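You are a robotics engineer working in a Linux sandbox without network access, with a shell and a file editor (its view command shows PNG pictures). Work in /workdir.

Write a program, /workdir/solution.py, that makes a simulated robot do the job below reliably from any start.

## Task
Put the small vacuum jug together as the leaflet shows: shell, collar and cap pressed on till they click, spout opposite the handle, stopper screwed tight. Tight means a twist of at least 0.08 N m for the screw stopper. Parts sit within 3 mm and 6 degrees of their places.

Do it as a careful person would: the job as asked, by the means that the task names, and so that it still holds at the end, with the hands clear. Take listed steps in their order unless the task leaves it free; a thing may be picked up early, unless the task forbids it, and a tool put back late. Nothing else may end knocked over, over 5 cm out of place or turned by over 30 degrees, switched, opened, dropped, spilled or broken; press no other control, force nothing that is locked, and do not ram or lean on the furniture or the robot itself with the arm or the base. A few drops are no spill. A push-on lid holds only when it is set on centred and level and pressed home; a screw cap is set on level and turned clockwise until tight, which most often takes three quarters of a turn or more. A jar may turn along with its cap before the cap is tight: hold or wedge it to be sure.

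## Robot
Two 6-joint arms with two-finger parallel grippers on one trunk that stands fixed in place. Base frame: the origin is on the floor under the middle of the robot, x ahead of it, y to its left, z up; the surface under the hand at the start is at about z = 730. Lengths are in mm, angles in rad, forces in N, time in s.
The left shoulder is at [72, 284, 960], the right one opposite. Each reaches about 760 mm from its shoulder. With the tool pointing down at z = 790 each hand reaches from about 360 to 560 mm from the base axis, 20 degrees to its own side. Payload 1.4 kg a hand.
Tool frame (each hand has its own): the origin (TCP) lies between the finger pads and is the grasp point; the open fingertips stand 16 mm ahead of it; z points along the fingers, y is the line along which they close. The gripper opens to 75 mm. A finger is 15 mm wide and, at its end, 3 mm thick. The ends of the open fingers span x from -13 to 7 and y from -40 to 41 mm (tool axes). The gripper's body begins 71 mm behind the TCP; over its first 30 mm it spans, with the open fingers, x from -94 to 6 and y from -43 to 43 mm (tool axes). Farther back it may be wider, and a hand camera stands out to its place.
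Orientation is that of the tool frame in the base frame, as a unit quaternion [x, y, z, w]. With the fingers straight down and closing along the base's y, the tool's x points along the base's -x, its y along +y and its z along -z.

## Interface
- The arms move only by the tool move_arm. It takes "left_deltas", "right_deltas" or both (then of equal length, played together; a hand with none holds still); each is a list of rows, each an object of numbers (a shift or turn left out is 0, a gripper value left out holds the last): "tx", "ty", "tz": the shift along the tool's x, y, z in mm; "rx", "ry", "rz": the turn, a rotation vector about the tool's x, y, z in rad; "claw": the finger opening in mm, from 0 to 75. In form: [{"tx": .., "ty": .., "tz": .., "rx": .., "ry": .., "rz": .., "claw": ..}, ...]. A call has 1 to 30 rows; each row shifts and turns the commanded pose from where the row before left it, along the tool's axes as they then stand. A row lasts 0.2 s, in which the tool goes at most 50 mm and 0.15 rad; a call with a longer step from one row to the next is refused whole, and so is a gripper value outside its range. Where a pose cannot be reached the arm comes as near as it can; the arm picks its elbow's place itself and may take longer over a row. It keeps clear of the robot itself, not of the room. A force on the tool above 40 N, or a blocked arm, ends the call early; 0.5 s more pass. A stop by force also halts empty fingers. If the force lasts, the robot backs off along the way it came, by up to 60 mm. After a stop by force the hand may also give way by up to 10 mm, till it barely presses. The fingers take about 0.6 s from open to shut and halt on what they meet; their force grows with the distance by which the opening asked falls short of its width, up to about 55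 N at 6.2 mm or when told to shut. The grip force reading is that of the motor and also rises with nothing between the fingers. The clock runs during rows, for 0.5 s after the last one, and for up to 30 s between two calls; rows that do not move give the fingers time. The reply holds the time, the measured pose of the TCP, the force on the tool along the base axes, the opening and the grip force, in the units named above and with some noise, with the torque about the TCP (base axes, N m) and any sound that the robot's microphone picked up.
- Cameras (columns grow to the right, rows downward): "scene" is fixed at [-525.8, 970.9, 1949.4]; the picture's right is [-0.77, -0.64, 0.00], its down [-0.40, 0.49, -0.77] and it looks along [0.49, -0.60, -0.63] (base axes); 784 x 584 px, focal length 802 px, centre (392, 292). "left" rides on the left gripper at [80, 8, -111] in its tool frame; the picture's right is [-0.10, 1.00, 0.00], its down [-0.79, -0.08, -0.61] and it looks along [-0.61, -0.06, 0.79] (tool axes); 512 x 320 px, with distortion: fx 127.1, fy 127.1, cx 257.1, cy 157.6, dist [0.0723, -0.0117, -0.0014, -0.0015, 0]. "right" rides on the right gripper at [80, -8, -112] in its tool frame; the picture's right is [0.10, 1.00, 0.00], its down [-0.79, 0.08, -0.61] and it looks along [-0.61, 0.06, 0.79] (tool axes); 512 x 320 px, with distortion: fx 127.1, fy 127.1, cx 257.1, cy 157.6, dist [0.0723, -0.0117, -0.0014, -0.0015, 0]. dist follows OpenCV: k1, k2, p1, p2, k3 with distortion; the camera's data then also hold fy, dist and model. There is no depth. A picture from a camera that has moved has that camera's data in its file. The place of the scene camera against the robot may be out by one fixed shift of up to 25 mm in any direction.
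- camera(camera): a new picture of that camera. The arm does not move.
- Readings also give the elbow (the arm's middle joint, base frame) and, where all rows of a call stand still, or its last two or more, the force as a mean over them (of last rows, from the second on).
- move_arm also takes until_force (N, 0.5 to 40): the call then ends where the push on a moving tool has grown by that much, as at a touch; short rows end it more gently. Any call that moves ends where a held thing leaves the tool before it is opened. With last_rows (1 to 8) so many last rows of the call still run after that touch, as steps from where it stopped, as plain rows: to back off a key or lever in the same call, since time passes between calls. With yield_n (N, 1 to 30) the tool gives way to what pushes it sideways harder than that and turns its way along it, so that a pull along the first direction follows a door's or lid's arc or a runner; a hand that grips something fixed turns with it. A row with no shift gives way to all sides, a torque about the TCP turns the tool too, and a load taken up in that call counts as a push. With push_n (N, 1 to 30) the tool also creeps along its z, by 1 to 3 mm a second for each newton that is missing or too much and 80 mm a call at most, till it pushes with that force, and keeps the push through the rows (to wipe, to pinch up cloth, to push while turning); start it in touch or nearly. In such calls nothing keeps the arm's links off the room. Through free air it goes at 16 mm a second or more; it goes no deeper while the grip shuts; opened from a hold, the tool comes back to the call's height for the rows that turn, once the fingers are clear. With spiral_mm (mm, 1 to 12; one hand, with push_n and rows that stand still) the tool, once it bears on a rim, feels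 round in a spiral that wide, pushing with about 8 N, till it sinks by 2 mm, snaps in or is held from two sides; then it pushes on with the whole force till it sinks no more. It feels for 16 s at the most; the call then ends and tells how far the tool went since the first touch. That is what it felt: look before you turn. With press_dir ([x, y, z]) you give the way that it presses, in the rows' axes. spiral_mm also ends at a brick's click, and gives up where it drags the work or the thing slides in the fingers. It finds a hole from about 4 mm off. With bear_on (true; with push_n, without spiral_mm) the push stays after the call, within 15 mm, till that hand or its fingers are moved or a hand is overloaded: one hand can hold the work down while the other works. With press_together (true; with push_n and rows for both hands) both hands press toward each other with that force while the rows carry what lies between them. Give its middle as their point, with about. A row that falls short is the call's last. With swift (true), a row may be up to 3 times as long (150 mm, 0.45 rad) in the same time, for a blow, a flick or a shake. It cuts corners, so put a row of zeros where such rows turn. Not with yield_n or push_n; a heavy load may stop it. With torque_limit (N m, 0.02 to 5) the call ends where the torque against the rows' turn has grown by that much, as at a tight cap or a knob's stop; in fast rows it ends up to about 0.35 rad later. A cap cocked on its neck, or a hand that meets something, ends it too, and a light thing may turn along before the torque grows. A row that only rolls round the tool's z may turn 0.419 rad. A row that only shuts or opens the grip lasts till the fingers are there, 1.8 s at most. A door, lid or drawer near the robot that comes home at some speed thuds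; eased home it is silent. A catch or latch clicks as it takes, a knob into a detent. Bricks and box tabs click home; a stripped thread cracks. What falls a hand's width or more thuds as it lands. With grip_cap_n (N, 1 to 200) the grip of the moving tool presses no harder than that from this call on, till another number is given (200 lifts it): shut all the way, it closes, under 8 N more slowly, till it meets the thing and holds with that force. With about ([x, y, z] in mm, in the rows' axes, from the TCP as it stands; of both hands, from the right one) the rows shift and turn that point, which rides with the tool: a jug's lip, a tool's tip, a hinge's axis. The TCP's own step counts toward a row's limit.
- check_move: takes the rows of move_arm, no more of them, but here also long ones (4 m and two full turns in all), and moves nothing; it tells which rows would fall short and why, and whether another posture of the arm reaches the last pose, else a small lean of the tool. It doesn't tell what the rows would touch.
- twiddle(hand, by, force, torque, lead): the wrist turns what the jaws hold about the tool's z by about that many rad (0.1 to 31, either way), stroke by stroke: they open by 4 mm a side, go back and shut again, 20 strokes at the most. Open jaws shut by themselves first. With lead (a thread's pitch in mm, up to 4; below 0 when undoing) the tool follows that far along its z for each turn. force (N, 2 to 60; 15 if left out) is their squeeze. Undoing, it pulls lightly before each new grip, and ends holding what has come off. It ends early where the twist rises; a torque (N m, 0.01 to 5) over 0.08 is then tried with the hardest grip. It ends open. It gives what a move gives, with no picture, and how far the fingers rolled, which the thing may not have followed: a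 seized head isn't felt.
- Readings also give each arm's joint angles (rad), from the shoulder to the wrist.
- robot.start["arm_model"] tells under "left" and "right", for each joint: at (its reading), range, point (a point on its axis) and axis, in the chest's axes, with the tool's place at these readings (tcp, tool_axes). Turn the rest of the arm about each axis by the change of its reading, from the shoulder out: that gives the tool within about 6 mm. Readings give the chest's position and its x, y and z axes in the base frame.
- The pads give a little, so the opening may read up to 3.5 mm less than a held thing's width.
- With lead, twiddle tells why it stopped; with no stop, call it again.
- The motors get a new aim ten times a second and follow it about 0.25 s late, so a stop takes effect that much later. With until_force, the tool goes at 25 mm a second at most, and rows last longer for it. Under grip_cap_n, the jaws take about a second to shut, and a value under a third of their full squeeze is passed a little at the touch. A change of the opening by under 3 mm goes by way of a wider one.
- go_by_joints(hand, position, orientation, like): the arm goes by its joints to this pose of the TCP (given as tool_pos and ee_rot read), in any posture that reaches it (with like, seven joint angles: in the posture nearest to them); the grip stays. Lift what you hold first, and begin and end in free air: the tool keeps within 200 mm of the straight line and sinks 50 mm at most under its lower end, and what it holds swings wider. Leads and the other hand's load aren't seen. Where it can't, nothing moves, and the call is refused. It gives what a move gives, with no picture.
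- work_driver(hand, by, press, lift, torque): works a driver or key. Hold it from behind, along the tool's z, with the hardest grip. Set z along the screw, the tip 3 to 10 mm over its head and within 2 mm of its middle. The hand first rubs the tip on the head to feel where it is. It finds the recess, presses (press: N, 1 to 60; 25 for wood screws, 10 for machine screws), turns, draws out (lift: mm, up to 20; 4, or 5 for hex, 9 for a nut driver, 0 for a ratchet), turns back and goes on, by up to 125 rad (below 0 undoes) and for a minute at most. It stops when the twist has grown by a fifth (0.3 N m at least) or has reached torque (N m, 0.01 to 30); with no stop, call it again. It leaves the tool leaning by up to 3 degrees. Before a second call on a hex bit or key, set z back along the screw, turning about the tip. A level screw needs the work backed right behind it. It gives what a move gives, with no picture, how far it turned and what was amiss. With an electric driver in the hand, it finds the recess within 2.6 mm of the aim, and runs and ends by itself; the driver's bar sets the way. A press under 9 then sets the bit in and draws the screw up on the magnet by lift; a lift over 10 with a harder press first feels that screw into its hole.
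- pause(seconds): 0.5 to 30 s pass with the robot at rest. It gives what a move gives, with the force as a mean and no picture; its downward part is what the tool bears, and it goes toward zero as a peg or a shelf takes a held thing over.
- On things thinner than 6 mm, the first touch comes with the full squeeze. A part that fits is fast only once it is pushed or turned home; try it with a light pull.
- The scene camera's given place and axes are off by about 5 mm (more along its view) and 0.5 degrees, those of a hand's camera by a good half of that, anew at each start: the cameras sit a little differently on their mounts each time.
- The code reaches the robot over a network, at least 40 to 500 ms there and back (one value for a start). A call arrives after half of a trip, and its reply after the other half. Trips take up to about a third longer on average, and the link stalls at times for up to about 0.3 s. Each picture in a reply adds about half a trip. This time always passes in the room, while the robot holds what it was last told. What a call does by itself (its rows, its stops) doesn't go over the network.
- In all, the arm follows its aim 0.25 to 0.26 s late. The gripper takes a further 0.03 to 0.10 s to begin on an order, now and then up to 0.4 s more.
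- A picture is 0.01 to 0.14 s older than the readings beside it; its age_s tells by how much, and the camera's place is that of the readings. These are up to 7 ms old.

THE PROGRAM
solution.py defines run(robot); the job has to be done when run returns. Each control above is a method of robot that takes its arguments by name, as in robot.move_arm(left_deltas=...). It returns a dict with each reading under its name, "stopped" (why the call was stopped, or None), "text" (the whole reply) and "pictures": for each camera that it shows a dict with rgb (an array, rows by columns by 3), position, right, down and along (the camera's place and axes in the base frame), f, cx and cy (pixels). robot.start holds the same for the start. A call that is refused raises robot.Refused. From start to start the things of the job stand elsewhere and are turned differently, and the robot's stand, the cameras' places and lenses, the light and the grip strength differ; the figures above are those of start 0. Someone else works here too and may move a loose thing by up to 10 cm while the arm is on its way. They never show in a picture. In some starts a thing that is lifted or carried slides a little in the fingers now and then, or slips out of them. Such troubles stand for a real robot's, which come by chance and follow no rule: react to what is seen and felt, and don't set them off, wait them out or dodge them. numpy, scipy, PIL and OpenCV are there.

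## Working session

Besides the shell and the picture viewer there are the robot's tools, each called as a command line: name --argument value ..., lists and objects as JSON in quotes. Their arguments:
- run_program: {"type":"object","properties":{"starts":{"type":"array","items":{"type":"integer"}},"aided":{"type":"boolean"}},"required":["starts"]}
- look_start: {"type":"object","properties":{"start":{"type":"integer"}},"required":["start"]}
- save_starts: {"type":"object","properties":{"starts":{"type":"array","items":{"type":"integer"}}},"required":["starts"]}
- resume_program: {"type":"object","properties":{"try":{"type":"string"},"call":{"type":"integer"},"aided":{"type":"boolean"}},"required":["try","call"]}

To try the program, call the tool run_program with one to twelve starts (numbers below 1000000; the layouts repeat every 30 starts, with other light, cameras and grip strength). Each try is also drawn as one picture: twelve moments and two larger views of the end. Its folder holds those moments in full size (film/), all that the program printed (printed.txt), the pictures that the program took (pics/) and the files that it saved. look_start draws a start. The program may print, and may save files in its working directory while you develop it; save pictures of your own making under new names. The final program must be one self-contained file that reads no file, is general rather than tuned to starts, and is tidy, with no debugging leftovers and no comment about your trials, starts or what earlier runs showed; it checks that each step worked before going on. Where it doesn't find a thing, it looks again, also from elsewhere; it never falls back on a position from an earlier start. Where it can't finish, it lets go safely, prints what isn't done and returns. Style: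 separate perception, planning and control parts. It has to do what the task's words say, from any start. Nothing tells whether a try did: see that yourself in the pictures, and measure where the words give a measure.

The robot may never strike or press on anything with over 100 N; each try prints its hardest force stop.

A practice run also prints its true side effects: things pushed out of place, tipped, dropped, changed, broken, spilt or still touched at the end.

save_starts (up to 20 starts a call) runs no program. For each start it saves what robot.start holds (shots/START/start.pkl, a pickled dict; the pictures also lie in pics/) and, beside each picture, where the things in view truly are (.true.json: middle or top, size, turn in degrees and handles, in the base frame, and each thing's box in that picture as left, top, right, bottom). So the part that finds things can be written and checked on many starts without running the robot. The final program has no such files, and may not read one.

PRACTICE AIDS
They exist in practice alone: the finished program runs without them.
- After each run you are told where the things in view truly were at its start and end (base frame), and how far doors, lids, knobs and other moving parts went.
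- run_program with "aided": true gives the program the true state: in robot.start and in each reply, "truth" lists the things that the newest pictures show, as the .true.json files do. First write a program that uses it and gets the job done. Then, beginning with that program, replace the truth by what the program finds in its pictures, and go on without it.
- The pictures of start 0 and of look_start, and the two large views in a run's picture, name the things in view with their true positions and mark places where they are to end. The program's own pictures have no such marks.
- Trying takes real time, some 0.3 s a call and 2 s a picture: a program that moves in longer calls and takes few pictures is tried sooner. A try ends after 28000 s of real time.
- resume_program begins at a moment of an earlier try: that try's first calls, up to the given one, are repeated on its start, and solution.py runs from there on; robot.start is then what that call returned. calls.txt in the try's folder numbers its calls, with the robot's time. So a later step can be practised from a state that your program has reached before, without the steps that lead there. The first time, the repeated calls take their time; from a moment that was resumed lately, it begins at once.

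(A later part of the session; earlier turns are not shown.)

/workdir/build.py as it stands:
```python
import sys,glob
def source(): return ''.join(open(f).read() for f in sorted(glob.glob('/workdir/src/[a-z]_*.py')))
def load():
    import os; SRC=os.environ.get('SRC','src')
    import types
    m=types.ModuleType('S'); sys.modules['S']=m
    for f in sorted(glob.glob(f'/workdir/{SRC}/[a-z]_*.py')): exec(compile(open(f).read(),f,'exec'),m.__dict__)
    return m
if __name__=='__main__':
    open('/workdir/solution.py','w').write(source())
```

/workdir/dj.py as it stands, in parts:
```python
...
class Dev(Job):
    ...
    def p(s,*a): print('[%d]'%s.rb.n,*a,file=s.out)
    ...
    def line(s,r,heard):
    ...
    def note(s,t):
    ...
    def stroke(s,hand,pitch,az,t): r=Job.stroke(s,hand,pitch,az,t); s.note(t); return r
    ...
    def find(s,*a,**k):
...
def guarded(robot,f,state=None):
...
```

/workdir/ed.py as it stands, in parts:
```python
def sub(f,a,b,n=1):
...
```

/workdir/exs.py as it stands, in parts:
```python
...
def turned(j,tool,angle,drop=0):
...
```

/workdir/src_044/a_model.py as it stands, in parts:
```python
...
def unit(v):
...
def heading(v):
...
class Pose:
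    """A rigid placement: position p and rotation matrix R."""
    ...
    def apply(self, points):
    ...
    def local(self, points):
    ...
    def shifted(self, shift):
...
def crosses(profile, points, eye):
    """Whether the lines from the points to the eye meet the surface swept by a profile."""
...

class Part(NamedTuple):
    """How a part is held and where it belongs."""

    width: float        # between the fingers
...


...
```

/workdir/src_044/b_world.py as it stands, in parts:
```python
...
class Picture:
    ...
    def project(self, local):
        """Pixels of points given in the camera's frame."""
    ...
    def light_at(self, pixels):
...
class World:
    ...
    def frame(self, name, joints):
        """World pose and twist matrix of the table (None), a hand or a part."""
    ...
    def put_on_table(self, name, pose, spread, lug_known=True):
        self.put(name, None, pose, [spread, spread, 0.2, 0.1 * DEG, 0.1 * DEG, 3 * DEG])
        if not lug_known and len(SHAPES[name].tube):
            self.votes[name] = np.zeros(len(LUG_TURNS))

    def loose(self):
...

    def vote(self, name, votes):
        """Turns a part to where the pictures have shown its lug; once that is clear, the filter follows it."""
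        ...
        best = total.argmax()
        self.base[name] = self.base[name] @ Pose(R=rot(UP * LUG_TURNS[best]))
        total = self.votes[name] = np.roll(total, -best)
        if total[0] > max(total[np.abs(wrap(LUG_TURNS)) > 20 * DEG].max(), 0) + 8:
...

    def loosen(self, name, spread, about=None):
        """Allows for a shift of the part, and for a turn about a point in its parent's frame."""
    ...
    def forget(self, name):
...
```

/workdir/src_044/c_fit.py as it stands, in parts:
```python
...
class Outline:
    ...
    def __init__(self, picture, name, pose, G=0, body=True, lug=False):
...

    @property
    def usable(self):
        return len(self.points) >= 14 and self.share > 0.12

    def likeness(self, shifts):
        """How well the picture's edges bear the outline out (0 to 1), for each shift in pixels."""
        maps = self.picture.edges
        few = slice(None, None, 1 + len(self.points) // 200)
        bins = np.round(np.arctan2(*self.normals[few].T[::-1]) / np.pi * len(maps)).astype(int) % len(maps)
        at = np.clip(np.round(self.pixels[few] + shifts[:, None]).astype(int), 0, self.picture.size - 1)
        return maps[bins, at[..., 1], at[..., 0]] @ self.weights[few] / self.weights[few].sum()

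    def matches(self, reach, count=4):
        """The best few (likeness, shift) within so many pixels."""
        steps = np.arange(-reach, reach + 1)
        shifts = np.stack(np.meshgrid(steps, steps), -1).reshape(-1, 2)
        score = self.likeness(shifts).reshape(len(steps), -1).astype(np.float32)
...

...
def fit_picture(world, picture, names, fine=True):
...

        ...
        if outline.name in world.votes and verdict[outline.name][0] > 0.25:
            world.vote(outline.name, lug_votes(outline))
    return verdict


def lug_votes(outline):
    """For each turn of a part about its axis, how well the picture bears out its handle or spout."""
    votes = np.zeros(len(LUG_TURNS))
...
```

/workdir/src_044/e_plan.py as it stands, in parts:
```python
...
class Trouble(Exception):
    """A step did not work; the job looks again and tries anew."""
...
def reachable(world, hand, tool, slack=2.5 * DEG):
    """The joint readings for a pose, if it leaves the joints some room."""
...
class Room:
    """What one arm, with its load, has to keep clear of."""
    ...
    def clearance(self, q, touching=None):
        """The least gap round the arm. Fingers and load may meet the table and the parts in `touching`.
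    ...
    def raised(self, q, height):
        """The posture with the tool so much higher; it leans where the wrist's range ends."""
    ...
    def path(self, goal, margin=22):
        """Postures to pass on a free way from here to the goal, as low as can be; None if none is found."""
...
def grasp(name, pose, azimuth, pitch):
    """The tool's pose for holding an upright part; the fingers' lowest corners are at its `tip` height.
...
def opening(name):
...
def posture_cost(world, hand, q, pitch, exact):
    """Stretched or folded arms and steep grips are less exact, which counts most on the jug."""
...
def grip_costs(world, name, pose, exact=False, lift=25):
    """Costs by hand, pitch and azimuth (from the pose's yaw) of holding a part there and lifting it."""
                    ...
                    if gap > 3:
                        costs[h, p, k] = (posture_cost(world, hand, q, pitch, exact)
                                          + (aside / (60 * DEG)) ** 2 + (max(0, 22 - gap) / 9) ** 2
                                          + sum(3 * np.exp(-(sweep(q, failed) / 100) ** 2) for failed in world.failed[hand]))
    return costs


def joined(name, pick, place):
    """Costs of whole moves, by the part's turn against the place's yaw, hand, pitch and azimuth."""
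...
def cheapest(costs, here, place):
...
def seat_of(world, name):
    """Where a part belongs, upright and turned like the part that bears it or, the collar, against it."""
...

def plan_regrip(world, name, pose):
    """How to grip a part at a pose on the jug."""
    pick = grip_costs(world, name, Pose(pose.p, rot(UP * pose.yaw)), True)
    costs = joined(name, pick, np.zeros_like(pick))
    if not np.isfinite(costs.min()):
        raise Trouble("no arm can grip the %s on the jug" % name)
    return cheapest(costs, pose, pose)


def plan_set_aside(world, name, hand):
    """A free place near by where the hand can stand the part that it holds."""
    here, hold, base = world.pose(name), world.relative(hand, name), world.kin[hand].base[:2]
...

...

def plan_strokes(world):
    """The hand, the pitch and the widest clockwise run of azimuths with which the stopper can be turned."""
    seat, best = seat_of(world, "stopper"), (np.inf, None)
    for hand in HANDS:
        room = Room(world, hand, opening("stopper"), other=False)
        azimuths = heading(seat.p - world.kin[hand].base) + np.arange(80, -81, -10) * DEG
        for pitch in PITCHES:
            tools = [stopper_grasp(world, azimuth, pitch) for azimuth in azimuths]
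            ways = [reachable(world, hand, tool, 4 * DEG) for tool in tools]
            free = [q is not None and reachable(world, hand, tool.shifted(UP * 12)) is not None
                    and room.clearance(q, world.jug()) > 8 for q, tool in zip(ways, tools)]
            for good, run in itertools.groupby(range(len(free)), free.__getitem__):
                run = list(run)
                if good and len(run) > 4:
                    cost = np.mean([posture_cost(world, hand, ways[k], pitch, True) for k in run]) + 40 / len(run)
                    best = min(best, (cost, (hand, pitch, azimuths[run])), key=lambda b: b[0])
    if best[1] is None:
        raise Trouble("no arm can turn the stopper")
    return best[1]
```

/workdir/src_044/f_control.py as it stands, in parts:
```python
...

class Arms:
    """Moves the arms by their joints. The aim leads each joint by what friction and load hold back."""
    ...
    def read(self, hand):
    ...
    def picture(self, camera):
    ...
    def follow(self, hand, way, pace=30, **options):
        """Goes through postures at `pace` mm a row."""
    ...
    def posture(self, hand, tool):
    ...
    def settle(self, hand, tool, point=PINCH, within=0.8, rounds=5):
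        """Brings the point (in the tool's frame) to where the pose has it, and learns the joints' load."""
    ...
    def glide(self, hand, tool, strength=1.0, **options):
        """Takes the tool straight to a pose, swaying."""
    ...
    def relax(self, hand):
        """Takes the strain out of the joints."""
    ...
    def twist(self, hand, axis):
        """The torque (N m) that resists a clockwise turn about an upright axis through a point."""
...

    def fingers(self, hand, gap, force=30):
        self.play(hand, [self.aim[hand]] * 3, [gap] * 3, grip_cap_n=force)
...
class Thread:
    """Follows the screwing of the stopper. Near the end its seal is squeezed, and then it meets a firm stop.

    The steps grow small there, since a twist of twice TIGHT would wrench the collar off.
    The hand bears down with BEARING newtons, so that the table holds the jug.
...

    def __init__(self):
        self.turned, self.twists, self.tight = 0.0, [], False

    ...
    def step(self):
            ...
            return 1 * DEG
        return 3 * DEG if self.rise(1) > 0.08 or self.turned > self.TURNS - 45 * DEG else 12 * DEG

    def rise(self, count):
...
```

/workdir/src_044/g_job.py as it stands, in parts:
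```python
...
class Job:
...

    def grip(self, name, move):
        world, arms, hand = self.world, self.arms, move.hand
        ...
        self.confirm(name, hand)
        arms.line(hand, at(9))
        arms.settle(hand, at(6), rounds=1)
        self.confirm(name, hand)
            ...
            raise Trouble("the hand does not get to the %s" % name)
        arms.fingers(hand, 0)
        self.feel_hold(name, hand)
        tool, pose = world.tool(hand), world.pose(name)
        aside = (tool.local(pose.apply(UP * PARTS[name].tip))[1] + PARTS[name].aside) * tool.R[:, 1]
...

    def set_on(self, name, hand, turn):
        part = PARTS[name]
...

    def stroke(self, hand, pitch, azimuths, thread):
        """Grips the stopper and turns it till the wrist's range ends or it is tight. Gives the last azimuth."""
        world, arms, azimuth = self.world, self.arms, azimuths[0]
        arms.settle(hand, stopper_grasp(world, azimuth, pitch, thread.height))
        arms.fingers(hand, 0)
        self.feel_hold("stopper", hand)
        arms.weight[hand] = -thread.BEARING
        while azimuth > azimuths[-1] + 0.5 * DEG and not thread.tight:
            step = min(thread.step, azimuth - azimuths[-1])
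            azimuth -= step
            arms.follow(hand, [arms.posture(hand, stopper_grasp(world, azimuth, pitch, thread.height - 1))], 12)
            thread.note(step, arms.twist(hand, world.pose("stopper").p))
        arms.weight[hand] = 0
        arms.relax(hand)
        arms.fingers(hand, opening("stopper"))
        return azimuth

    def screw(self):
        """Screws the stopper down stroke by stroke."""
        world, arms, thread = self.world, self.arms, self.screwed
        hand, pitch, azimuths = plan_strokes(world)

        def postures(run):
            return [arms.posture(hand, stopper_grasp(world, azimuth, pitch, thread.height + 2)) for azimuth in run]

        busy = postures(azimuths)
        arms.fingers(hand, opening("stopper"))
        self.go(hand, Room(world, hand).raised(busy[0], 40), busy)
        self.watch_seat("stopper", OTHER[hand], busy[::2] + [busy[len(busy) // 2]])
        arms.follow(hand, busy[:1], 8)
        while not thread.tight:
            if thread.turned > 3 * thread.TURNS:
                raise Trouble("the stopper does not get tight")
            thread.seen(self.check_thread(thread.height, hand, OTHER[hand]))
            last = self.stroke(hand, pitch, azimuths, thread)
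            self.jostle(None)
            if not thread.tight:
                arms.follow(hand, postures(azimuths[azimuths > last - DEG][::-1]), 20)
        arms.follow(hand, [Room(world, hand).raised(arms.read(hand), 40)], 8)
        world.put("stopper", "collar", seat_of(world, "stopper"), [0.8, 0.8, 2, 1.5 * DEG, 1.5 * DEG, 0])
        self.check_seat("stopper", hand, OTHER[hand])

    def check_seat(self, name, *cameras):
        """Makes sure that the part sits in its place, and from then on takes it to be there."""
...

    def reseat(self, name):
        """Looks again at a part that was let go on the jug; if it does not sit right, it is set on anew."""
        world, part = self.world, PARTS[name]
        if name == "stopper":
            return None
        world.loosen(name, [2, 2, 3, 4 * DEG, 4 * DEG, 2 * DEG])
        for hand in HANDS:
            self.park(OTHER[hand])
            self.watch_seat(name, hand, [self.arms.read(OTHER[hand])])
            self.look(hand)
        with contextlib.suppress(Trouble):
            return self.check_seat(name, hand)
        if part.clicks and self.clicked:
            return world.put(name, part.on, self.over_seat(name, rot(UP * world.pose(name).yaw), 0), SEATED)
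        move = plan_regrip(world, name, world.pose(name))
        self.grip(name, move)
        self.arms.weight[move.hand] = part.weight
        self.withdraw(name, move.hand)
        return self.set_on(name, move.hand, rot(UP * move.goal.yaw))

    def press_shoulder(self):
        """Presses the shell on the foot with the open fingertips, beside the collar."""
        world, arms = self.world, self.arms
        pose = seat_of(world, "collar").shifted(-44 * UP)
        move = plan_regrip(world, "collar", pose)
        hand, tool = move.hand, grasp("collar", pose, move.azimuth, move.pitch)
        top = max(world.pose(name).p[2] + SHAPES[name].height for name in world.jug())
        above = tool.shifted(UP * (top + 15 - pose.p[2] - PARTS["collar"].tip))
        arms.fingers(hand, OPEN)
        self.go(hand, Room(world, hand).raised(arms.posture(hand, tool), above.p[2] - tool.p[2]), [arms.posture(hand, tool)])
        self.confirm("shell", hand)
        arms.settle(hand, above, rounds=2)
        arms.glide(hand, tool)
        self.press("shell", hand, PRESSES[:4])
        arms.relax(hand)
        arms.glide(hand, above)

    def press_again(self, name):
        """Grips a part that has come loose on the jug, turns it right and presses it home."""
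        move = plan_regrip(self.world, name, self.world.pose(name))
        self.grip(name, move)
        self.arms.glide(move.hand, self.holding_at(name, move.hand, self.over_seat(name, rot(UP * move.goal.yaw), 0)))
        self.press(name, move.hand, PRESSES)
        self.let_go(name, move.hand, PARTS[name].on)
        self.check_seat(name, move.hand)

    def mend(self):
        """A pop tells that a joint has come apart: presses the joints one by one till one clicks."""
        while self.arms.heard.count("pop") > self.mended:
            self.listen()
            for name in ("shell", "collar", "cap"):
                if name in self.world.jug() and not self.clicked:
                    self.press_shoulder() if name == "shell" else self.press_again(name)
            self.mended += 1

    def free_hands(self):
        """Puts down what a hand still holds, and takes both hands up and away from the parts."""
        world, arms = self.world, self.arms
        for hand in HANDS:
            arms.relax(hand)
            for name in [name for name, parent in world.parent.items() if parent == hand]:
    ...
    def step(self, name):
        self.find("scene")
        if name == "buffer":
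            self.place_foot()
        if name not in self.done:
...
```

```bash
cd /workdir; cat > e1.py <<'EOF'
from ed import *
# ---- spout scan
sub('c','''            world.vote(outline.name, lug_votes(outline))
    return verdict
''','''            world.vote(outline.name, lug_votes(outline))
        elif outline.name == "collar" and world.parent["collar"] == picture.camera and verdict["collar"][0] > 0.25:
            turn = spout_turn(picture, outline.pose)
            world.turn("collar", turn if abs(turn) > 3.5 * DEG else turn / 2)
    return verdict
''')
open('src/c_fit.py','a').write('''

def spout_turn(picture, pose):
    """How far the collar is turned from a pose, by the edges of its spout's two rails as seen from above."""
    camera, turns = picture.frame[0], np.arange(-18, 19) * DEG
    eye, ends = pose.local(camera.p), np.concatenate([RAILS, RAILS * [1, -1, 1]])
    if eye[2] - RAILS[0, 0, 2] < 0.3 * np.hypot(*eye[:2]):
        return 0.0
    across = unit(np.cross(ends[:, 1] - ends[:, 0], UP))
    pairs = np.array([np.linspace(ends[:, 0], ends[:, 1], 8) + side * across for side in (-1, 1)])
    points = np.stack([pairs @ rot(UP * turn).T for turn in turns], 1).reshape(-1, 3)
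    behind, cover = points + 200 * unit(points - eye), SHAPES["collar"].cover
    near, within = (crosses(profile, behind, eye).reshape(2, len(turns), 8, 4, 1) for profile in (cover, cover * 0.9 + [0, 2]))
    pixels = picture.project(camera.local(pose.apply(points)))
    a, b = np.maximum(picture.light_at(pixels[None]), 0).reshape(2, len(turns), 8, 4, 3)
    step = (b - a) / (a + b + 0.012) * (within.all(0) | ~near.any(0))
    step /= np.linalg.norm(step, axis=3, keepdims=True) + 0.35
    return turns[np.argmax(np.linalg.norm(step.mean(1), axis=2).sum(1) + 0.12 * (np.abs(turns) < 3.5 * DEG))]
''')
sub('a','''

class Part(NamedTuple):''','''
RAILS = np.array([[(30.5, 4.4, 41), (43.5, 4.0, 39.8)], [(29.5, 9.8, 41), (44.5, 4.6, 39.7)]])  # edges on one side of the spout


class Part(NamedTuple):''')
sub('b','''        self.base[name] = self.base[name] @ Pose(R=rot(UP * LUG_TURNS[best]))
''','''        self.turn(name, LUG_TURNS[best])
''')
sub('b','''    def vote(self, name, votes):''','''    def turn(self, name, angle):
        self.base[name] = self.base[name] @ Pose(R=rot(UP * angle))

    def doubt_lug(self, name):
        if len(SHAPES[name].tube):
            self.votes[name] = np.zeros(len(LUG_TURNS))

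    def vote(self, name, votes):''')
sub('b','''        if not lug_known and len(SHAPES[name].tube):
            self.votes[name] = np.zeros(len(LUG_TURNS))
''','''        if not lug_known:
            self.doubt_lug(name)
''')
# ---- planner
sub('e','''                        costs[h, p, k] = (posture_cost(world, hand, q, pitch, exact)
''','''                        costs[h, p, k] = (posture_cost(world, hand, q, pitch, exact)
                                          + RELAY_COST * (exact and name == "collar" and pitch > 35 * DEG)
''')
between('e','def plan_strokes(world):',None,'''def plan_strokes(world):
    """The hand, the pitch and a wide clockwise run of azimuths with which the stopper can be turned."""
    seat, best = seat_of(world, "stopper"), (np.inf, None)
    for hand, pitch in itertools.product(HANDS, PITCHES):
        room = Room(world, hand, opening("stopper"), other=False)
        azimuths = heading(seat.p - world.kin[hand].base) + np.arange(80, -81, -10) * DEG
        costs, lifts = np.full(len(azimuths), np.inf), np.zeros(len(azimuths))
        for k, tool in enumerate(stopper_grasp(world, azimuth, pitch) for azimuth in azimuths):
            q = reachable(world, hand, tool, 4 * DEG)
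            if q is not None and reachable(world, hand, tool.shifted(UP * 12)) is not None and room.clearance(q, world.jug()) > 8:
                costs[k] = posture_cost(world, hand, q, pitch, True)
                lifts[k] = np.inf if reachable(world, hand, tool.shifted(UP * 34)) is None else 0
        for first, end in itertools.combinations(range(len(azimuths) + 1), 2):
            if end - first > 3:
                cost = (costs[first:end].mean() + costs[first:end].max()) / 2 + 60 / (end - first) + lifts[(first + end) // 2]
                best = min(best, (cost, (hand, pitch, azimuths[first:end])), key=lambda b: b[0])
    if best[1] is None:
        raise Trouble("no arm can turn the stopper")
    return best[1]
''')
between('e','def plan_regrip(world, name, pose):','def plan_set_aside','''def plan_regrip(world, name, pose):
    """How to grip a part at a pose on the jug, so that it can be set right on its seat."""
    pose, seat = Pose(pose.p, rot(UP * pose.yaw)), seat_of(world, name)
    goal = seat if name == "collar" else Pose(seat.p, pose.R)
    costs = joined(name, grip_costs(world, name, pose, True), grip_costs(world, name, goal, True))[:1]
    if not np.isfinite(costs.min()):
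        raise Trouble("no arm can grip the %s on the jug" % name)
    return cheapest(costs, pose, goal)


''')
# ---- thread
between('f','''    The steps grow small there''','''    def __init__(self):
        self.turned''','''    The steps grow small there, since a twist of twice TIGHT would wrench the collar off; so could a hard grip.
    """

    DEPTH, TURNS, TIGHT = 6.0, 3 * np.pi, 0.19

''')
sub('f','''    @property
    def step(self):''','''    @property
    def ending(self):
        return self.rise(1) > 0.08 or self.turned > self.TURNS - 45 * DEG

    @property
    def bearing(self):
        """The force with which the hand bears down, so that the table holds the jug."""
        return 4.5 if self.turned > self.TURNS - 45 * DEG else 1.5

    @property
    def grip(self):
        """The fingers' force: it grows if the stopper is not tight when it should be."""
        return float(np.interp(self.turned - self.TURNS, [0, 120 * DEG], [7, 20]))

    @property
    def step(self):''')
sub('f','''        return 3 * DEG if self.rise(1) > 0.08 or self.turned > self.TURNS - 45 * DEG else 12 * DEG
''','''        return (3 if self.ending else 12) * DEG
''')
between('g','''    def stroke(self, hand, pitch, azimuths, thread):''','''    def check_seat(self''','''    def stroke(self, hand, pitch, azimuths, thread):
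        """Grips the stopper and turns it till the wrist's range ends or it is tight. Gives the last azimuth."""
        world, arms, azimuth, grip = self.world, self.arms, azimuths[0], thread.grip
        arms.settle(hand, stopper_grasp(world, azimuth, pitch, thread.height), rounds=4)
        arms.fingers(hand, 0, grip)
        self.feel_hold("stopper", hand)
        while azimuth > azimuths[-1] + 0.5 * DEG and thread.grip < grip + 3 and not (thread.tight or self.popped):
            step = min(thread.step, azimuth - azimuths[-1])
            azimuth -= step
            arms.weight[hand] = -thread.bearing
            arms.follow(hand, [arms.posture(hand, stopper_grasp(world, azimuth, pitch, thread.height - 1))], 12)
            thread.note(step, arms.twist(hand, world.pose("stopper").p))
        arms.weight[hand] = 0
        arms.relax(hand)
        arms.fingers(hand, opening("stopper"))
        self.jostle(None)
        return azimuth

    def screw(self):
        """Screws the stopper down stroke by stroke. The hand comes and goes in the middle of its range."""
        world, arms, thread = self.world, self.arms, self.screwed
        hand, pitch, azimuths = plan_strokes(world)
        azimuth = middle = azimuths[len(azimuths) // 2]

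        def swing(start, end):
            return [arms.posture(hand, stopper_grasp(world, between, pitch, thread.height + 3))
                    for between in np.linspace(start, end, 2 + int(abs(end - start) / (12 * DEG)))]

        busy, low = swing(azimuths[0], azimuths[-1]), swing(middle, middle)[0]
        arms.fingers(hand, opening("stopper"))
        self.go(hand, Room(world, hand).raised(low, 45), busy)
        self.watch_seat("stopper", OTHER[hand], busy[::2] + [low])
        self.check_thread(thread.height, hand, OTHER[hand])
        arms.settle(hand, stopper_grasp(world, middle, pitch, thread.height + 24), within=2.5, rounds=3)
        arms.line(hand, stopper_grasp(world, middle, pitch, thread.height + 3))
        while not (thread.tight or self.popped):
            if thread.turned > 3 * thread.TURNS:
                raise Trouble("the stopper does not get tight")
            arms.follow(hand, swing(azimuth, azimuths[0]), 20)
            thread.seen(self.check_thread(thread.height, hand, OTHER[hand]))
            azimuth = self.stroke(hand, pitch, azimuths, thread)
        arms.follow(hand, swing(azimuth, middle), 20)
        arms.follow(hand, [Room(world, hand).raised(arms.read(hand), height) for height in (15, 30, 45)], 8)
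        if not thread.tight:
            raise Trouble("a joint of the jug has come apart")
        world.put("stopper", "collar", seat_of(world, "stopper"), [0.8, 0.8, 2, 1.5 * DEG, 1.5 * DEG, 0])
        self.check_seat("stopper", hand, OTHER[hand])

''')
sub('g','''    def set_on(self, name, hand, turn):''','''    @property
    def popped(self):
        return self.arms.heard.count("pop") > self.mended

    def set_on(self, name, hand, turn):''')
sub('g','''        arms.line(hand, at(9))
''','''        arms.follow(hand, [arms.posture(hand, at(lift)) for lift in (25, 17, 9)], 12)
''')
between('g','''    def reseat(self, name):''','''    def press_shoulder(self):''','''    def reseat(self, name):
        """Looks again at a part that was let go on the jug; if it does not sit right, it is set on anew."""
        world, part, support = self.world, PARTS[name], 0
        world.loosen(name, [2, 2, 3, 4 * DEG, 4 * DEG, 2 * DEG])
        for hand in HANDS:
            self.park(OTHER[hand])
            self.watch_seat(name, hand, [self.arms.read(OTHER[hand])])
            support = max(support, self.look(hand).get(name, 0))
        if name == "stopper" and self.screwed.turned:
            return None
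        with contextlib.suppress(Trouble):
            return self.check_thread(Thread.DEPTH, hand) if name == "stopper" else self.check_seat(name, hand)
        if part.clicks and self.clicked:
            return world.put(name, part.on, self.over_seat(name, rot(UP * world.pose(name).yaw), 0), SEATED)
        if support < SEEN:
            world.forget(name)
            raise Trouble("the %s is not on the jug" % name)
        move = plan_regrip(world, name, world.pose(name))
        self.grip(name, move)
        self.arms.weight[move.hand] = part.weight
        self.withdraw(name, move.hand)
        return self.set_on(name, move.hand, move.goal.R)

''')
between('g','''    def press_shoulder(self):''','''    def free_hands(self):''','''    def press_shoulder(self):
        """Presses the shell on the foot with the open fingertips, beside the collar."""
        world, arms = self.world, self.arms
        pose = seat_of(world, "collar").shifted(-44 * UP)
        move = plan_regrip(world, "collar", pose)
        hand, tool = move.hand, grasp("collar", pose, move.azimuth, move.pitch)
        top = max(world.pose(name).p[2] + SHAPES[name].height for name in world.jug())
        above = tool.shifted(UP * (top + 15 - pose.p[2] - PARTS["collar"].tip))
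        arms.fingers(hand, OPEN)
        self.go(hand, Room(world, hand).raised(arms.posture(hand, tool), above.p[2] - tool.p[2]), [arms.posture(hand, tool)])
        self.confirm("shell", hand)
        arms.settle(hand, above, rounds=2)
        self.listen()
        arms.glide(hand, tool)
        self.press("shell", hand, PRESSES[:3])
        arms.relax(hand)
        arms.glide(hand, above)

    def press_again(self, name):
        """Grips a part that may have come loose on the jug, turns it right and presses it home."""
        world = self.world
        world.loosen(name, [1, 1, 1, DEG, DEG, 3 * DEG])
        world.doubt_lug(name)
        self.inspect(name)
        move = plan_regrip(world, name, world.pose(name))
        self.grip(name, move, 10)
        self.listen()
        if name == "collar":
            self.aim_spout(move.hand)
        self.press(name, move.hand, PRESSES[:2 if name == "collar" else 4])
        self.let_go(name, move.hand, PARTS[name].on)
        self.jostle(None)
        self.check_seat(name, move.hand)

    def mend(self):
        """A pop tells that a joint has come apart, but not which: presses them all home again."""
        if self.popped:
            pops = self.arms.heard.count("pop")
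            for name in ("cap", "collar", "shell"):
                if name in self.done:
                    self.press_shoulder() if name == "shell" else self.press_again(name)
            self.mended = pops
        if self.popped:
            raise Trouble("a joint of the jug has come apart")

''')
sub('g','''    def grip(self, name, move):''','''    def grip(self, name, move, force=FIRM):''')
sub('g','''        arms.fingers(hand, 0)
        self.feel_hold(name, hand)
        tool, pose''','''        arms.fingers(hand, 0, force)
        self.feel_hold(name, hand)
        tool, pose''')
sub('f','def fingers(self, hand, gap, force=30):','def fingers(self, hand, gap, force=FIRM):')
sub('f','''class Arms:''','''FIRM = 30  # N, the fingers' force on a part that is carried


class Arms:''')
sub('g','''        self.find("scene")
        if name == "buffer":''','''        self.find("scene")
        self.mend()
        if name == "buffer":''')
sub('g','''        for hand in HANDS:
            arms.relax(hand)
            for name in [name for name, parent in world.parent.items() if parent == hand]:
                if world.gaps[hand] < SHUT:
                    arms.weight[hand] = 0
''','''        for hand in HANDS:
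            if world.gaps[hand] < SHUT or hand not in world.parent.values():
                arms.weight[hand] = 0
            arms.relax(hand)
            for name in [name for name, parent in world.parent.items() if parent == hand]:
                if world.gaps[hand] < SHUT:
''')
EOF
python e1.py && cat > t47.py <<'EOF'
from t43 import *
res=[]
for d in D:
    if d['parent']!=d['cam'] or (d['s'],d['n'])==(136,199): continue
    pic=pic_of(d); P=true_pose(d)
    res.append([d['s'],d['n']]+[off+spout_turn(pic,P@Pose(R=rot(UP*off*DEG)))/DEG for off in (0,-9,-6,6,9)])
res=np.array(res); print(len(res),(abs(res[:,2:])>3.5).sum(0)); print(res[(abs(res[:,2:])>3.5).any(1)].astype(int).tolist())
EOF
OMP_NUM_THREADS=1 python t47.py; cat rp.log | wc -l;  python - <<'EOF'
import re,glob
for f in sorted(glob.glob('rp/044_start*/out.txt')):
    last=None
    for l in open(f):
        if 'MOVE' in l: last=None; mv=l.split()[3:6]
        m=re.search(r'^\[(\d+)\].*look (\w+).*\{(\w+) (\S+) (\S+) (\S+) (-?\d+)\}',l)
        if m:
            v=[float(x) for x in m.groups()[3:]]
            if last and (abs(v[1]-last[1])>2.5 or abs(v[2]-last[2])>2.5 or abs((v[3]-last[3]+180)%360-180)>2.5): print(f[12:15],m[1],m[3],'dpitch %.0f dz %.1f dx %.1f dyaw %.0f'%(v[0]-last[0],v[1]-last[1],v[2]-last[2],(v[3]-last[3]+180)%360-180))
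            last=v
EOF
```

```text
50 [ 0  9 11 10 11]
[[134, 196, 0, -9, -6, 6, 9], [134, 200, 0, -9, -6, 6, 9], [134, 203, 0, -9, -6, 6, 9], [134, 220, 0, -9, -6, 6, 9], [141, 180, 1, -8, -8, 1, 1], [143, 200, 0, -9, -6, 6, 9], [143, 202, 0, -9, -6, 6, 9], [149, 247, -2, -6, -6, -6, -5], [149, 251, -2, -2, -5, 6, 6], [149, 263, -1, -1, -5, 6, 6], [149, 269, -1, -1, -1, -1, 11], [149, 273, -1, 5, -5, 6, 6]]
6
134 279 stop dpitch -1 dz 0.5 dx 1.1 dyaw -5
136 203 coll dpitch -5 dz 5.8 dx -4.9 dyaw 0
138 30 buff dpitch -1 dz 0.7 dx -2.9 dyaw 0
138 112 shel dpitch -3 dz 0.0 dx -2.4 dyaw 3
138 258 coll dpitch 1 dz 4.8 dx -0.7 dyaw 4
```

```bash
cd /workdir; cat > exs2.py <<'EOF'
from dj import *
old=Dev.stroke
def stroke(s,hand,pitch,az,t):
    last=old(s,hand,pitch,az,t); W,A=s.world,s.arms
    if t.tight and not s.popped:
        base=np.median(t.twists[:36]); a0=min(last+15*DEG,az[0])
        for F in (3,5):
            A.settle(hand,stopper_grasp(W,a0,pitch,0),rounds=3); A.fingers(hand,0,F); g=A.reply[hand+'_grip_force']; A.weight[hand]=-6; tw=[]
            for k in range(1,11):
                last=a0-1.5*k*DEG; A.follow(hand,[A.posture(hand,stopper_grasp(W,last,pitch,-1))],12); tw.append(A.twist(hand,W.pose('stopper').p)-base)
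                if tw[-1]>.3 or s.popped: break
            A.weight[hand]=0; A.relax(hand); A.fingers(hand,75); s.p('#slip F',F,'read',g,' '.join('%d'%(100*x) for x in tw))
            if s.popped or tw[-1]>.3: break
    return last
Dev.stroke=stroke
EOF
cat > solution.py <<'EOF'
import sys; sys.path.insert(0,'/workdir')
from exs2 import *
def run(robot): guarded(robot,whole)
EOF
cat t12.py | head -30; cat > t48.py <<'EOF'
from dv import *
from S import *
import glob
for f in sorted(glob.glob('rp/044_start*/state_[0-9]*.pk'))[::2]:
    d,arms,n=pickle.load(open(f,'rb')); W=d['world']; h,p,az=plan_strokes(W); b=heading(W.pose('stopper').p-W.kin[h].base)
    qs=np.array([reachable(W,h,stopper_grasp(W,a,p)) for a in az])/DEG
    print(f[12:15],h,p/DEG,np.round((az[[0,-1]]-b)/DEG),'J3 min %d'%qs[:,2].min(),'r %d'%np.linalg.norm((W.pose('stopper').p-W.kin[h].base)[:2]), plan_regrip(W,'collar',W.pose('collar'))[:3], plan_regrip(W,'collar',seat_of(W,'collar').shifted(-44*UP))[:3])
EOF
OMP_NUM_THREADS=1 python t48.py
```

```text
from dv import *
from S import *
import sys,time
for s in map(int,sys.argv[1:]):
    d,T=load_start(s); W=World(d); t0=time.time()
    for n,(p,y,t) in truth_table(T.values()).items(): W.put_on_table(n,standing(p,y),1); W.known=np.vstack([W.known,p[:2]])
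    m=plan_site(W); out=['%2d foot %s'%(s,W.pose('foot').p[:2].round())]
    f=lambda m:'%s%d'%(m.hand[0],round(m.pitch/DEG))
    if m: out.append('-%s->%s'%(f(m),m.goal.p[:2].round())); W.put_on_table('foot',m.goal,1)
    for n in list(PARTS)[1:]:
        for k in range(3):
            try: m,fin=plan_move(W,n)
            except Trouble as e: out.append('FAIL '+n); W.put(n,PARTS[n].on,seat_of(W,n),np.ones(6)); break
            if fin:
                q=W.reading_for(m.hand,grasp(n,m.goal,m.azimuth+m.goal.yaw-W.pose(n).yaw,m.pitch))
                out.append('%s:%s/%d'%(n[:3],f(m),q[2]/DEG)); W.put(n,PARTS[n].on,m.goal,np.ones(6)); break
            out.append('RELAY(%s)'%f(m)); W.put_on_table(n,m.goal,1)
    print(*out,'%ds'%(time.time()-t0),flush=True)
126 left 20.0 [ 80. -80.] J3 min 69 r 425 ('left', np.float64(5.523766530148684), np.float64(0.3490658503988659)) ('left', np.float64(5.478668682157937), np.float64(1.0297442586766545))
134 left 40.0 [ 50. -50.] J3 min 64 r 514 ('left', np.float64(-1.0878266266692909), np.float64(0.5934119456780721)) ('left', np.float64(-1.072863721280513), np.float64(0.9250245035569946))
141 left 10.0 [ 80. -80.] J3 min 84 r 373 ('right', np.float64(0.9871663867996442), np.float64(0.47123889803846897)) ('right', np.float64(1.0378242781870473), np.float64(1.0297442586766545))
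143 right 10.0 [ 80. -80.] J3 min 82 r 372 ('left', np.float64(-0.7894732251087716), np.float64(0.3490658503988659)) ('left', np.float64(-0.7939113233103312), np.float64(0.9250245035569946))
149 left 27.0 [ 70. -70.] J3 min 63 r 457 ('right', np.float64(1.0858633175358308), np.float64(0.47123889803846897)) ('right', np.float64(1.0661935697602856), np.float64(0.9250245035569946))
```

```bash
cd /workdir
pkill -f replay.py; cp -r src src_045; sleep 1; ps aux | grep -c replay
```

```text
1
```

run_program --starts '[150,151,152,153,154,155,157,158,159,160,161,162]' --aided true

```text
start 150: the program ran to its end; ended at 975 s after 418 calls; force stops 0; side effects: none; picture: runs/045_start150/film.png
truly, at the start (base frame, mm): jug foot middle [389.0, -37.0, 741.0], turned 40.0 degrees; buffer ring middle [243.0, -128.0, 738.0], turned 104.0 degrees; silvered liner middle [273.0, 138.0, 805.0], turned -15.0 degrees; sealing ring middle [236.0, -37.0, 735.0], turned -136.0 degrees; tea infuser middle [217.0, -250.0, 770.0], turned -115.0 degrees; steel shell middle [346.0, 356.0, 804.0], turned -85.0 degrees; pouring collar middle [476.0, -299.0, 750.0], turned -160.0 degrees; screw stopper middle [374.0, -249.0, 743.0], turned 11.0 degrees; steel cap middle [332.0, -367.0, 737.0], turned 87.0 degrees; leaflet middle [677.0, 47.0, 863.0], turned -86.0 degrees
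truly, at the end (base frame, mm): jug foot middle [389.0, -37.0, 741.0], turned 40.0 degrees; tea infuser middle [238.0, -196.0, 770.0], turned -100.0 degrees; steel shell middle [404.0, -21.0, 816.0], turned -133.0 degrees; pouring collar middle [383.0, -44.0, 897.0], turned -132.0 degrees; screw stopper middle [374.0, -249.0, 743.0], turned 11.0 degrees; steel cap middle [332.0, -367.0, 737.0], turned 87.0 degrees; leaflet middle [677.0, 47.0, 863.0], turned -86.0 degrees
Trouble with the infuser: the infuser is not where it should be
Trouble with the infuser: the infuser is not where it should be
Trouble with the infuser: the infuser is not where it should be
Trouble with the infuser: the infuser is not where it should be
Trouble with the infuser: the infuser is not where it should be
Trouble with the infuser: the infuser is not where it should be
Trouble with the infuser: the infuser is not where it should be
Trouble with the infuser: the infuser is not where it should be

start 151: the program ran to its end; ended at 3130 s after 1446 calls; force stops 0; side effects: vj cap is still touched; picture: runs/045_start151/film.png
truly, at the start (base frame, mm): jug foot middle [325.0, 44.0, 741.0], turned -179.0 degrees; buffer ring middle [439.0, 75.0, 738.0], turned 95.0 degrees; silvered liner middle [575.0, 262.0, 805.0], turned -176.0 degrees; sealing ring middle [293.0, 189.0, 735.0], turned -77.0 degrees; tea infuser middle [481.0, -154.0, 770.0], turned 110.0 degrees; steel shell middle [382.0, 337.0, 804.0], turned -124.0 degrees; pouring collar middle [263.0, -251.0, 750.0], turned -114.0 degrees; screw stopper middle [458.0, -256.0, 743.0], turned -45.0 degrees; steel cap middle [368.0, -105.0, 737.0], turned -23.0 degrees; leaflet middle [729.0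, -54.0, 863.0], turned -91.0 degrees
truly, at the end (base frame, mm): jug foot middle [326.0, 45.0, 741.0], turned 171.0 degrees; steel shell middle [344.0, 57.0, 816.0], turned -146.0 degrees; pouring collar middle [318.0, 40.0, 897.0], turned -146.0 degrees; screw stopper middle [326.0, 45.0, 923.0], turned 169.0 degrees; steel cap middle [324.0, 45.0, 944.0], turned 173.0 degrees; leaflet middle [729.0, -54.0, 863.0], turned -91.0 degrees
Trouble with the shell: the shell is not where it should be
Trouble with the cap: stopped in row 12 (right hand): the held thing left the tool; the commanded pose is now the measured one
Trouble with the cap: the cap does not go on the stopper
Trouble with the cap: the cap does not go on the stopper
Trouble with the cap: the cap does not go on the stopper
Trouble with the cap: the cap does not go on the stopper
Trouble with the cap: the cap does not go on the stopper
Trouble with the cap: the cap does not go on the stopper
Trouble with the cap: the cap does not go on the stopper

start 152: the program ran to its end; ended at 1061 s after 452 calls; force stops 0; side effects: none; picture: runs/045_start152/film.png
truly, at the start (base frame, mm): jug foot middle [317.0, 11.0, 741.0], turned 13.0 degrees; buffer ring middle [451.0, 311.0, 738.0], turned -72.0 degrees; silvered liner middle [405.0, 164.0, 805.0], turned -150.0 degrees; sealing ring middle [277.0, -294.0, 735.0], turned 98.0 degrees; tea infuser middle [543.0, -32.0, 770.0], turned 102.0 degrees; steel shell middle [286.0, 416.0, 804.0], turned 91.0 degrees; pouring collar middle [344.0, -142.0, 750.0], turned 125.0 degrees; screw stopper middle [538.0, -311.0, 743.0], turned -154.0 degrees; steel cap middle [368.0, -355.0, 737.0], turned 24.0 degrees
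truly, at the end (base frame, mm): jug foot middle [318.0, 14.0, 741.0], turned 4.0 degrees; steel shell middle [309.0, -6.0, 816.0], turned 66.0 degrees; pouring collar middle [324.0, 21.0, 897.0], turned 47.0 degrees; screw stopper middle [318.0, 14.0, 923.0], turned 64.0 degrees; steel cap middle [318.0, 14.0, 934.0], turned 84.0 degrees

start 153: the program ran to its end; ended at 1155 s after 483 calls; force stops 0; side effects: none; picture: runs/045_start153/film.png
truly, at the start (base frame, mm): jug foot middle [440.0, 105.0, 741.0], turned 59.0 degrees; buffer ring middle [304.0, 213.0, 738.0], turned -79.0 degrees; silvered liner middle [513.0, 251.0, 805.0], turned -35.0 degrees; sealing ring middle [421.0, -81.0, 735.0], turned 125.0 degrees; tea infuser middle [550.0, -41.0, 770.0], turned 144.0 degrees; steel shell middle [303.0, 406.0, 804.0], turned 157.0 degrees; pouring collar middle [291.0, 5.0, 750.0], turned -178.0 degrees; screw stopper middle [406.0, -210.0, 743.0], turned 5.0 degrees; steel cap middle [539.0, -351.0, 737.0], turned -178.0 degrees; leaflet middle [718.0, 99.0, 863.0], turned -91.0 degrees
truly, at the end (base frame, mm): jug foot middle [437.0, 105.0, 741.0], turned 49.0 degrees; steel shell middle [442.0, 84.0, 816.0], turned 101.0 degrees; pouring collar middle [436.0, 114.0, 897.0], turned 101.0 degrees; screw stopper middle [437.0, 105.0, 923.0], turned -155.0 degrees; steel cap middle [437.0, 105.0, 934.0], turned -129.0 degrees
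Trouble with the stopper: stopped in row 6 (left hand): the held thing left the tool; the commanded pose is now the measured one

start 154: the program ran to its end; ended at 1111 s after 480 calls; force stops 0; side effects: none; picture: runs/045_start154/film.png
truly, at the start (base frame, mm): jug foot middle [365.0, 57.0, 741.0], turned 52.0 degrees; buffer ring middle [652.0, 46.0, 738.0], turned -172.0 degrees; silvered liner middle [519.0, 148.0, 805.0], turned 85.0 degrees; sealing ring middle [545.0, 30.0, 735.0], turned -19.0 degrees; tea infuser middle [550.0, -88.0, 770.0], turned 94.0 degrees; steel shell middle [386.0, 262.0, 804.0], turned 0.0 degrees; pouring collar middle [628.0, 147.0, 750.0], turned -75.0 degrees; screw stopper middle [348.0, -193.0, 743.0], turned -29.0 degrees; steel cap middle [323.0, -86.0, 737.0], turned -91.0 degrees
truly, at the end (base frame, mm): jug foot middle [365.0, 60.0, 741.0], turned 41.0 degrees; steel shell middle [357.0, 81.0, 816.0], turned -70.0 degrees; pouring collar middle [367.0, 51.0, 897.0], turned -74.0 degrees; screw stopper middle [365.0, 60.0, 923.0], turned 173.0 degrees; steel cap middle [365.0, 60.0, 934.0], turned -64.0 degrees

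start 155: the program ran to its end; ended at 1545 s after 664 calls; force stops 0; side effects: none; picture: runs/045_start155/film.png
truly, at the start (base frame, mm): jug foot middle [398.0, 201.0, 741.0], turned -8.0 degrees; buffer ring middle [383.0, -175.0, 738.0], turned -43.0 degrees; silvered liner middle [498.0, 20.0, 805.0], turned -26.0 degrees; sealing ring middle [605.0, 74.0, 735.0], turned -145.0 degrees; tea infuser middle [481.0, -184.0, 770.0], turned 72.0 degrees; steel shell middle [542.0, 374.0, 804.0], turned 113.0 degrees; pouring collar middle [628.0, -246.0, 750.0], turned 138.0 degrees; screw stopper middle [532.0, -103.0, 743.0], turned 146.0 degrees; steel cap middle [480.0, -348.0, 737.0], turned -120.0 degrees
truly, at the end (base frame, mm): jug foot middle [398.0, 201.0, 741.0], turned -10.0 degrees; steel shell middle [403.0, 179.0, 816.0], turned 103.0 degrees; pouring collar middle [397.0, 209.0, 897.0], turned 102.0 degrees; screw stopper middle [398.0, 201.0, 923.0], turned -9.0 degrees; steel cap middle [398.0, 201.0, 934.0], turned -46.0 degrees
Trouble with the shell: the shell is not where it should be
Trouble with the cap: it is not clear which way the collar is turned

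start 157: the program ran to its end; ended at 1083 s after 482 calls; force stops 0; side effects: none; picture: runs/045_start157/film.png
truly, at the start (base frame, mm): jug foot middle [362.0, -22.0, 741.0], turned 96.0 degrees; buffer ring middle [246.0, -8.0, 738.0], turned 78.0 degrees; silvered liner middle [456.0, 181.0, 805.0], turned 158.0 degrees; sealing ring middle [485.0, -329.0, 735.0], turned -3.0 degrees; tea infuser middle [353.0, -212.0, 770.0], turned -140.0 degrees; steel shell middle [340.0, 468.0, 804.0], turned -112.0 degrees; pouring collar middle [501.0, -45.0, 750.0], turned -28.0 degrees; screw stopper middle [247.0, -286.0, 743.0], turned 66.0 degrees; steel cap middle [560.0, -206.0, 737.0], turned -158.0 degrees; leaflet middle [687.0, 64.0, 863.0], turned -94.0 degrees
truly, at the end (base frame, mm): jug foot middle [361.0, -22.0, 741.0], turned 94.0 degrees; steel shell middle [362.0, 0.0, 816.0], turned -93.0 degrees; pouring collar middle [361.0, -31.0, 897.0], turned -93.0 degrees; screw stopper middle [361.0, -22.0, 923.0], turned -132.0 degrees; steel cap middle [361.0, -22.0, 934.0], turned -128.0 degrees

start 158: the program ran to its end; ended at 1504 s after 579 calls; force stops 0; side effects: none; picture: runs/045_start158/film.png
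truly, at the start (base frame, mm): jug foot middle [535.0, 34.0, 741.0], turned 84.0 degrees; buffer ring middle [413.0, 95.0, 738.0], turned -67.0 degrees; silvered liner middle [492.0, 265.0, 805.0], turned -118.0 degrees; sealing ring middle [546.0, -188.0, 735.0], turned 124.0 degrees; tea infuser middle [488.0, -282.0, 770.0], turned 121.0 degrees; steel shell middle [459.0, 477.0, 804.0], turned 45.0 degrees; pouring collar middle [360.0, -79.0, 750.0], turned -42.0 degrees; screw stopper middle [444.0, -372.0, 743.0], turned 80.0 degrees; steel cap middle [388.0, -187.0, 737.0], turned 57.0 degrees
truly, at the end (base frame, mm): jug foot middle [533.0, 34.0, 741.0], turned 76.0 degrees; steel shell middle [515.0, 47.0, 816.0], turned -37.0 degrees; pouring collar middle [538.0, 27.0, 897.0], turned -50.0 degrees; screw stopper middle [533.0, 34.0, 923.0], turned -57.0 degrees; steel cap middle [533.0, 34.0, 934.0], turned 94.0 degrees
Trouble with the shell: a pose is out of the left arm's reach

start 159: the program ran to its end; ended at 1082 s after 509 calls; force stops 0; side effects: none; picture: runs/045_start159/film.png
truly, at the start (base frame, mm): jug foot middle [396.0, 89.0, 741.0], turned 170.0 degrees; buffer ring middle [473.0, 232.0, 738.0], turned -157.0 degrees; silvered liner middle [553.0, 338.0, 805.0], turned -29.0 degrees; sealing ring middle [469.0, -278.0, 735.0], turned -172.0 degrees; tea infuser middle [351.0, -282.0, 770.0], turned -1.0 degrees; steel shell middle [286.0, 386.0, 804.0], turned 33.0 degrees; pouring collar middle [529.0, -137.0, 750.0], turned 131.0 degrees; screw stopper middle [427.0, -88.0, 743.0], turned -68.0 degrees; steel cap middle [389.0, -367.0, 737.0], turned 113.0 degrees
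truly, at the end (base frame, mm): jug foot middle [395.0, 91.0, 741.0], turned 164.0 degrees; steel shell middle [403.0, 112.0, 816.0], turned -110.0 degrees; pouring collar middle [392.0, 83.0, 897.0], turned -109.0 degrees; screw stopper middle [395.0, 91.0, 923.0], turned 118.0 degrees; steel cap middle [395.0, 91.0, 934.0], turned 127.0 degrees
Trouble with the cap: stopped in row 7 (right hand): the held thing left the tool; the commanded pose is now the measured one

start 160: the program ran to its end; ended at 1355 s after 548 calls; force stops 0; side effects: none; picture: runs/045_start160/film.png
truly, at the start (base frame, mm): jug foot middle [495.0, 120.0, 741.0], turned 109.0 degrees; buffer ring middle [355.0, 345.0, 738.0], turned -91.0 degrees; silvered liner middle [471.0, 354.0, 805.0], turned 9.0 degrees; sealing ring middle [409.0, -67.0, 735.0], turned 139.0 degrees; tea infuser middle [451.0, -307.0, 770.0], turned -119.0 degrees; steel shell middle [602.0, 345.0, 804.0], turned 101.0 degrees; pouring collar middle [567.0, -79.0, 750.0], turned -101.0 degrees; screw stopper middle [330.0, 46.0, 743.0], turned -127.0 degrees; steel cap middle [564.0, -229.0, 737.0], turned 70.0 degrees
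truly, at the end (base frame, mm): jug foot middle [493.0, 120.0, 741.0], turned 103.0 degrees; steel shell middle [485.0, 99.0, 816.0], turned 68.0 degrees; pouring collar middle [494.0, 128.0, 897.0], turned 84.0 degrees; screw stopper middle [493.0, 120.0, 923.0], turned 74.0 degrees; steel cap middle [493.0, 120.0, 934.0], turned 126.0 degrees

start 161: the program ran to its end; ended at 1336 s after 547 calls; force stops 0; side effects: none; picture: runs/045_start161/film.png
truly, at the start (base frame, mm): jug foot middle [485.0, 249.0, 741.0], turned -69.0 degrees; buffer ring middle [294.0, 302.0, 738.0], turned 71.0 degrees; silvered liner middle [307.0, 180.0, 805.0], turned -168.0 degrees; sealing ring middle [306.0, 390.0, 735.0], turned 50.0 degrees; tea infuser middle [477.0, -134.0, 770.0], turned -78.0 degrees; steel shell middle [358.0, 551.0, 804.0], turned 99.0 degrees; pouring collar middle [341.0, -149.0, 750.0], turned 90.0 degrees; screw stopper middle [535.0, 127.0, 743.0], turned -150.0 degrees; steel cap middle [259.0, 14.0, 737.0], turned 84.0 degrees; leaflet middle [722.0, 231.0, 863.0], turned -92.0 degrees
truly, at the end (base frame, mm): jug foot middle [378.0, 65.0, 741.0], turned -130.0 degrees; steel shell middle [367.0, 46.0, 816.0], turned 58.0 degrees; pouring collar middle [382.0, 73.0, 897.0], turned 62.0 degrees; screw stopper middle [378.0, 65.0, 923.0], turned 2.0 degrees; steel cap middle [378.0, 65.0, 934.0], turned 115.0 degrees

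start 162: the program ran to its end; ended at 1129 s after 497 calls; force stops 0; side effects: none; picture: runs/045_start162/film.png
truly, at the start (base frame, mm): jug foot middle [247.0, 241.0, 741.0], turned 89.0 degrees; buffer ring middle [493.0, 163.0, 738.0], turned 165.0 degrees; silvered liner middle [495.0, 285.0, 805.0], turned 176.0 degrees; sealing ring middle [314.0, 44.0, 735.0], turned -86.0 degrees; tea infuser middle [295.0, -300.0, 770.0], turned 24.0 degrees; steel shell middle [363.0, 402.0, 804.0], turned -73.0 degrees; pouring collar middle [319.0, -118.0, 750.0], turned 72.0 degrees; screw stopper middle [466.0, -34.0, 743.0], turned -144.0 degrees; steel cap middle [385.0, 129.0, 737.0], turned -98.0 degrees; leaflet middle [681.0, 128.0, 863.0], turned -85.0 degrees
truly, at the end (base frame, mm): jug foot middle [373.0, 247.0, 741.0], turned 25.0 degrees; steel shell middle [394.0, 256.0, 816.0], turned -156.0 degrees; pouring collar middle [365.0, 244.0, 897.0], turned -157.0 degrees; screw stopper middle [373.0, 247.0, 923.0], turned 64.0 degrees; steel cap middle [373.0, 247.0, 934.0], turned -82.0 degrees
```

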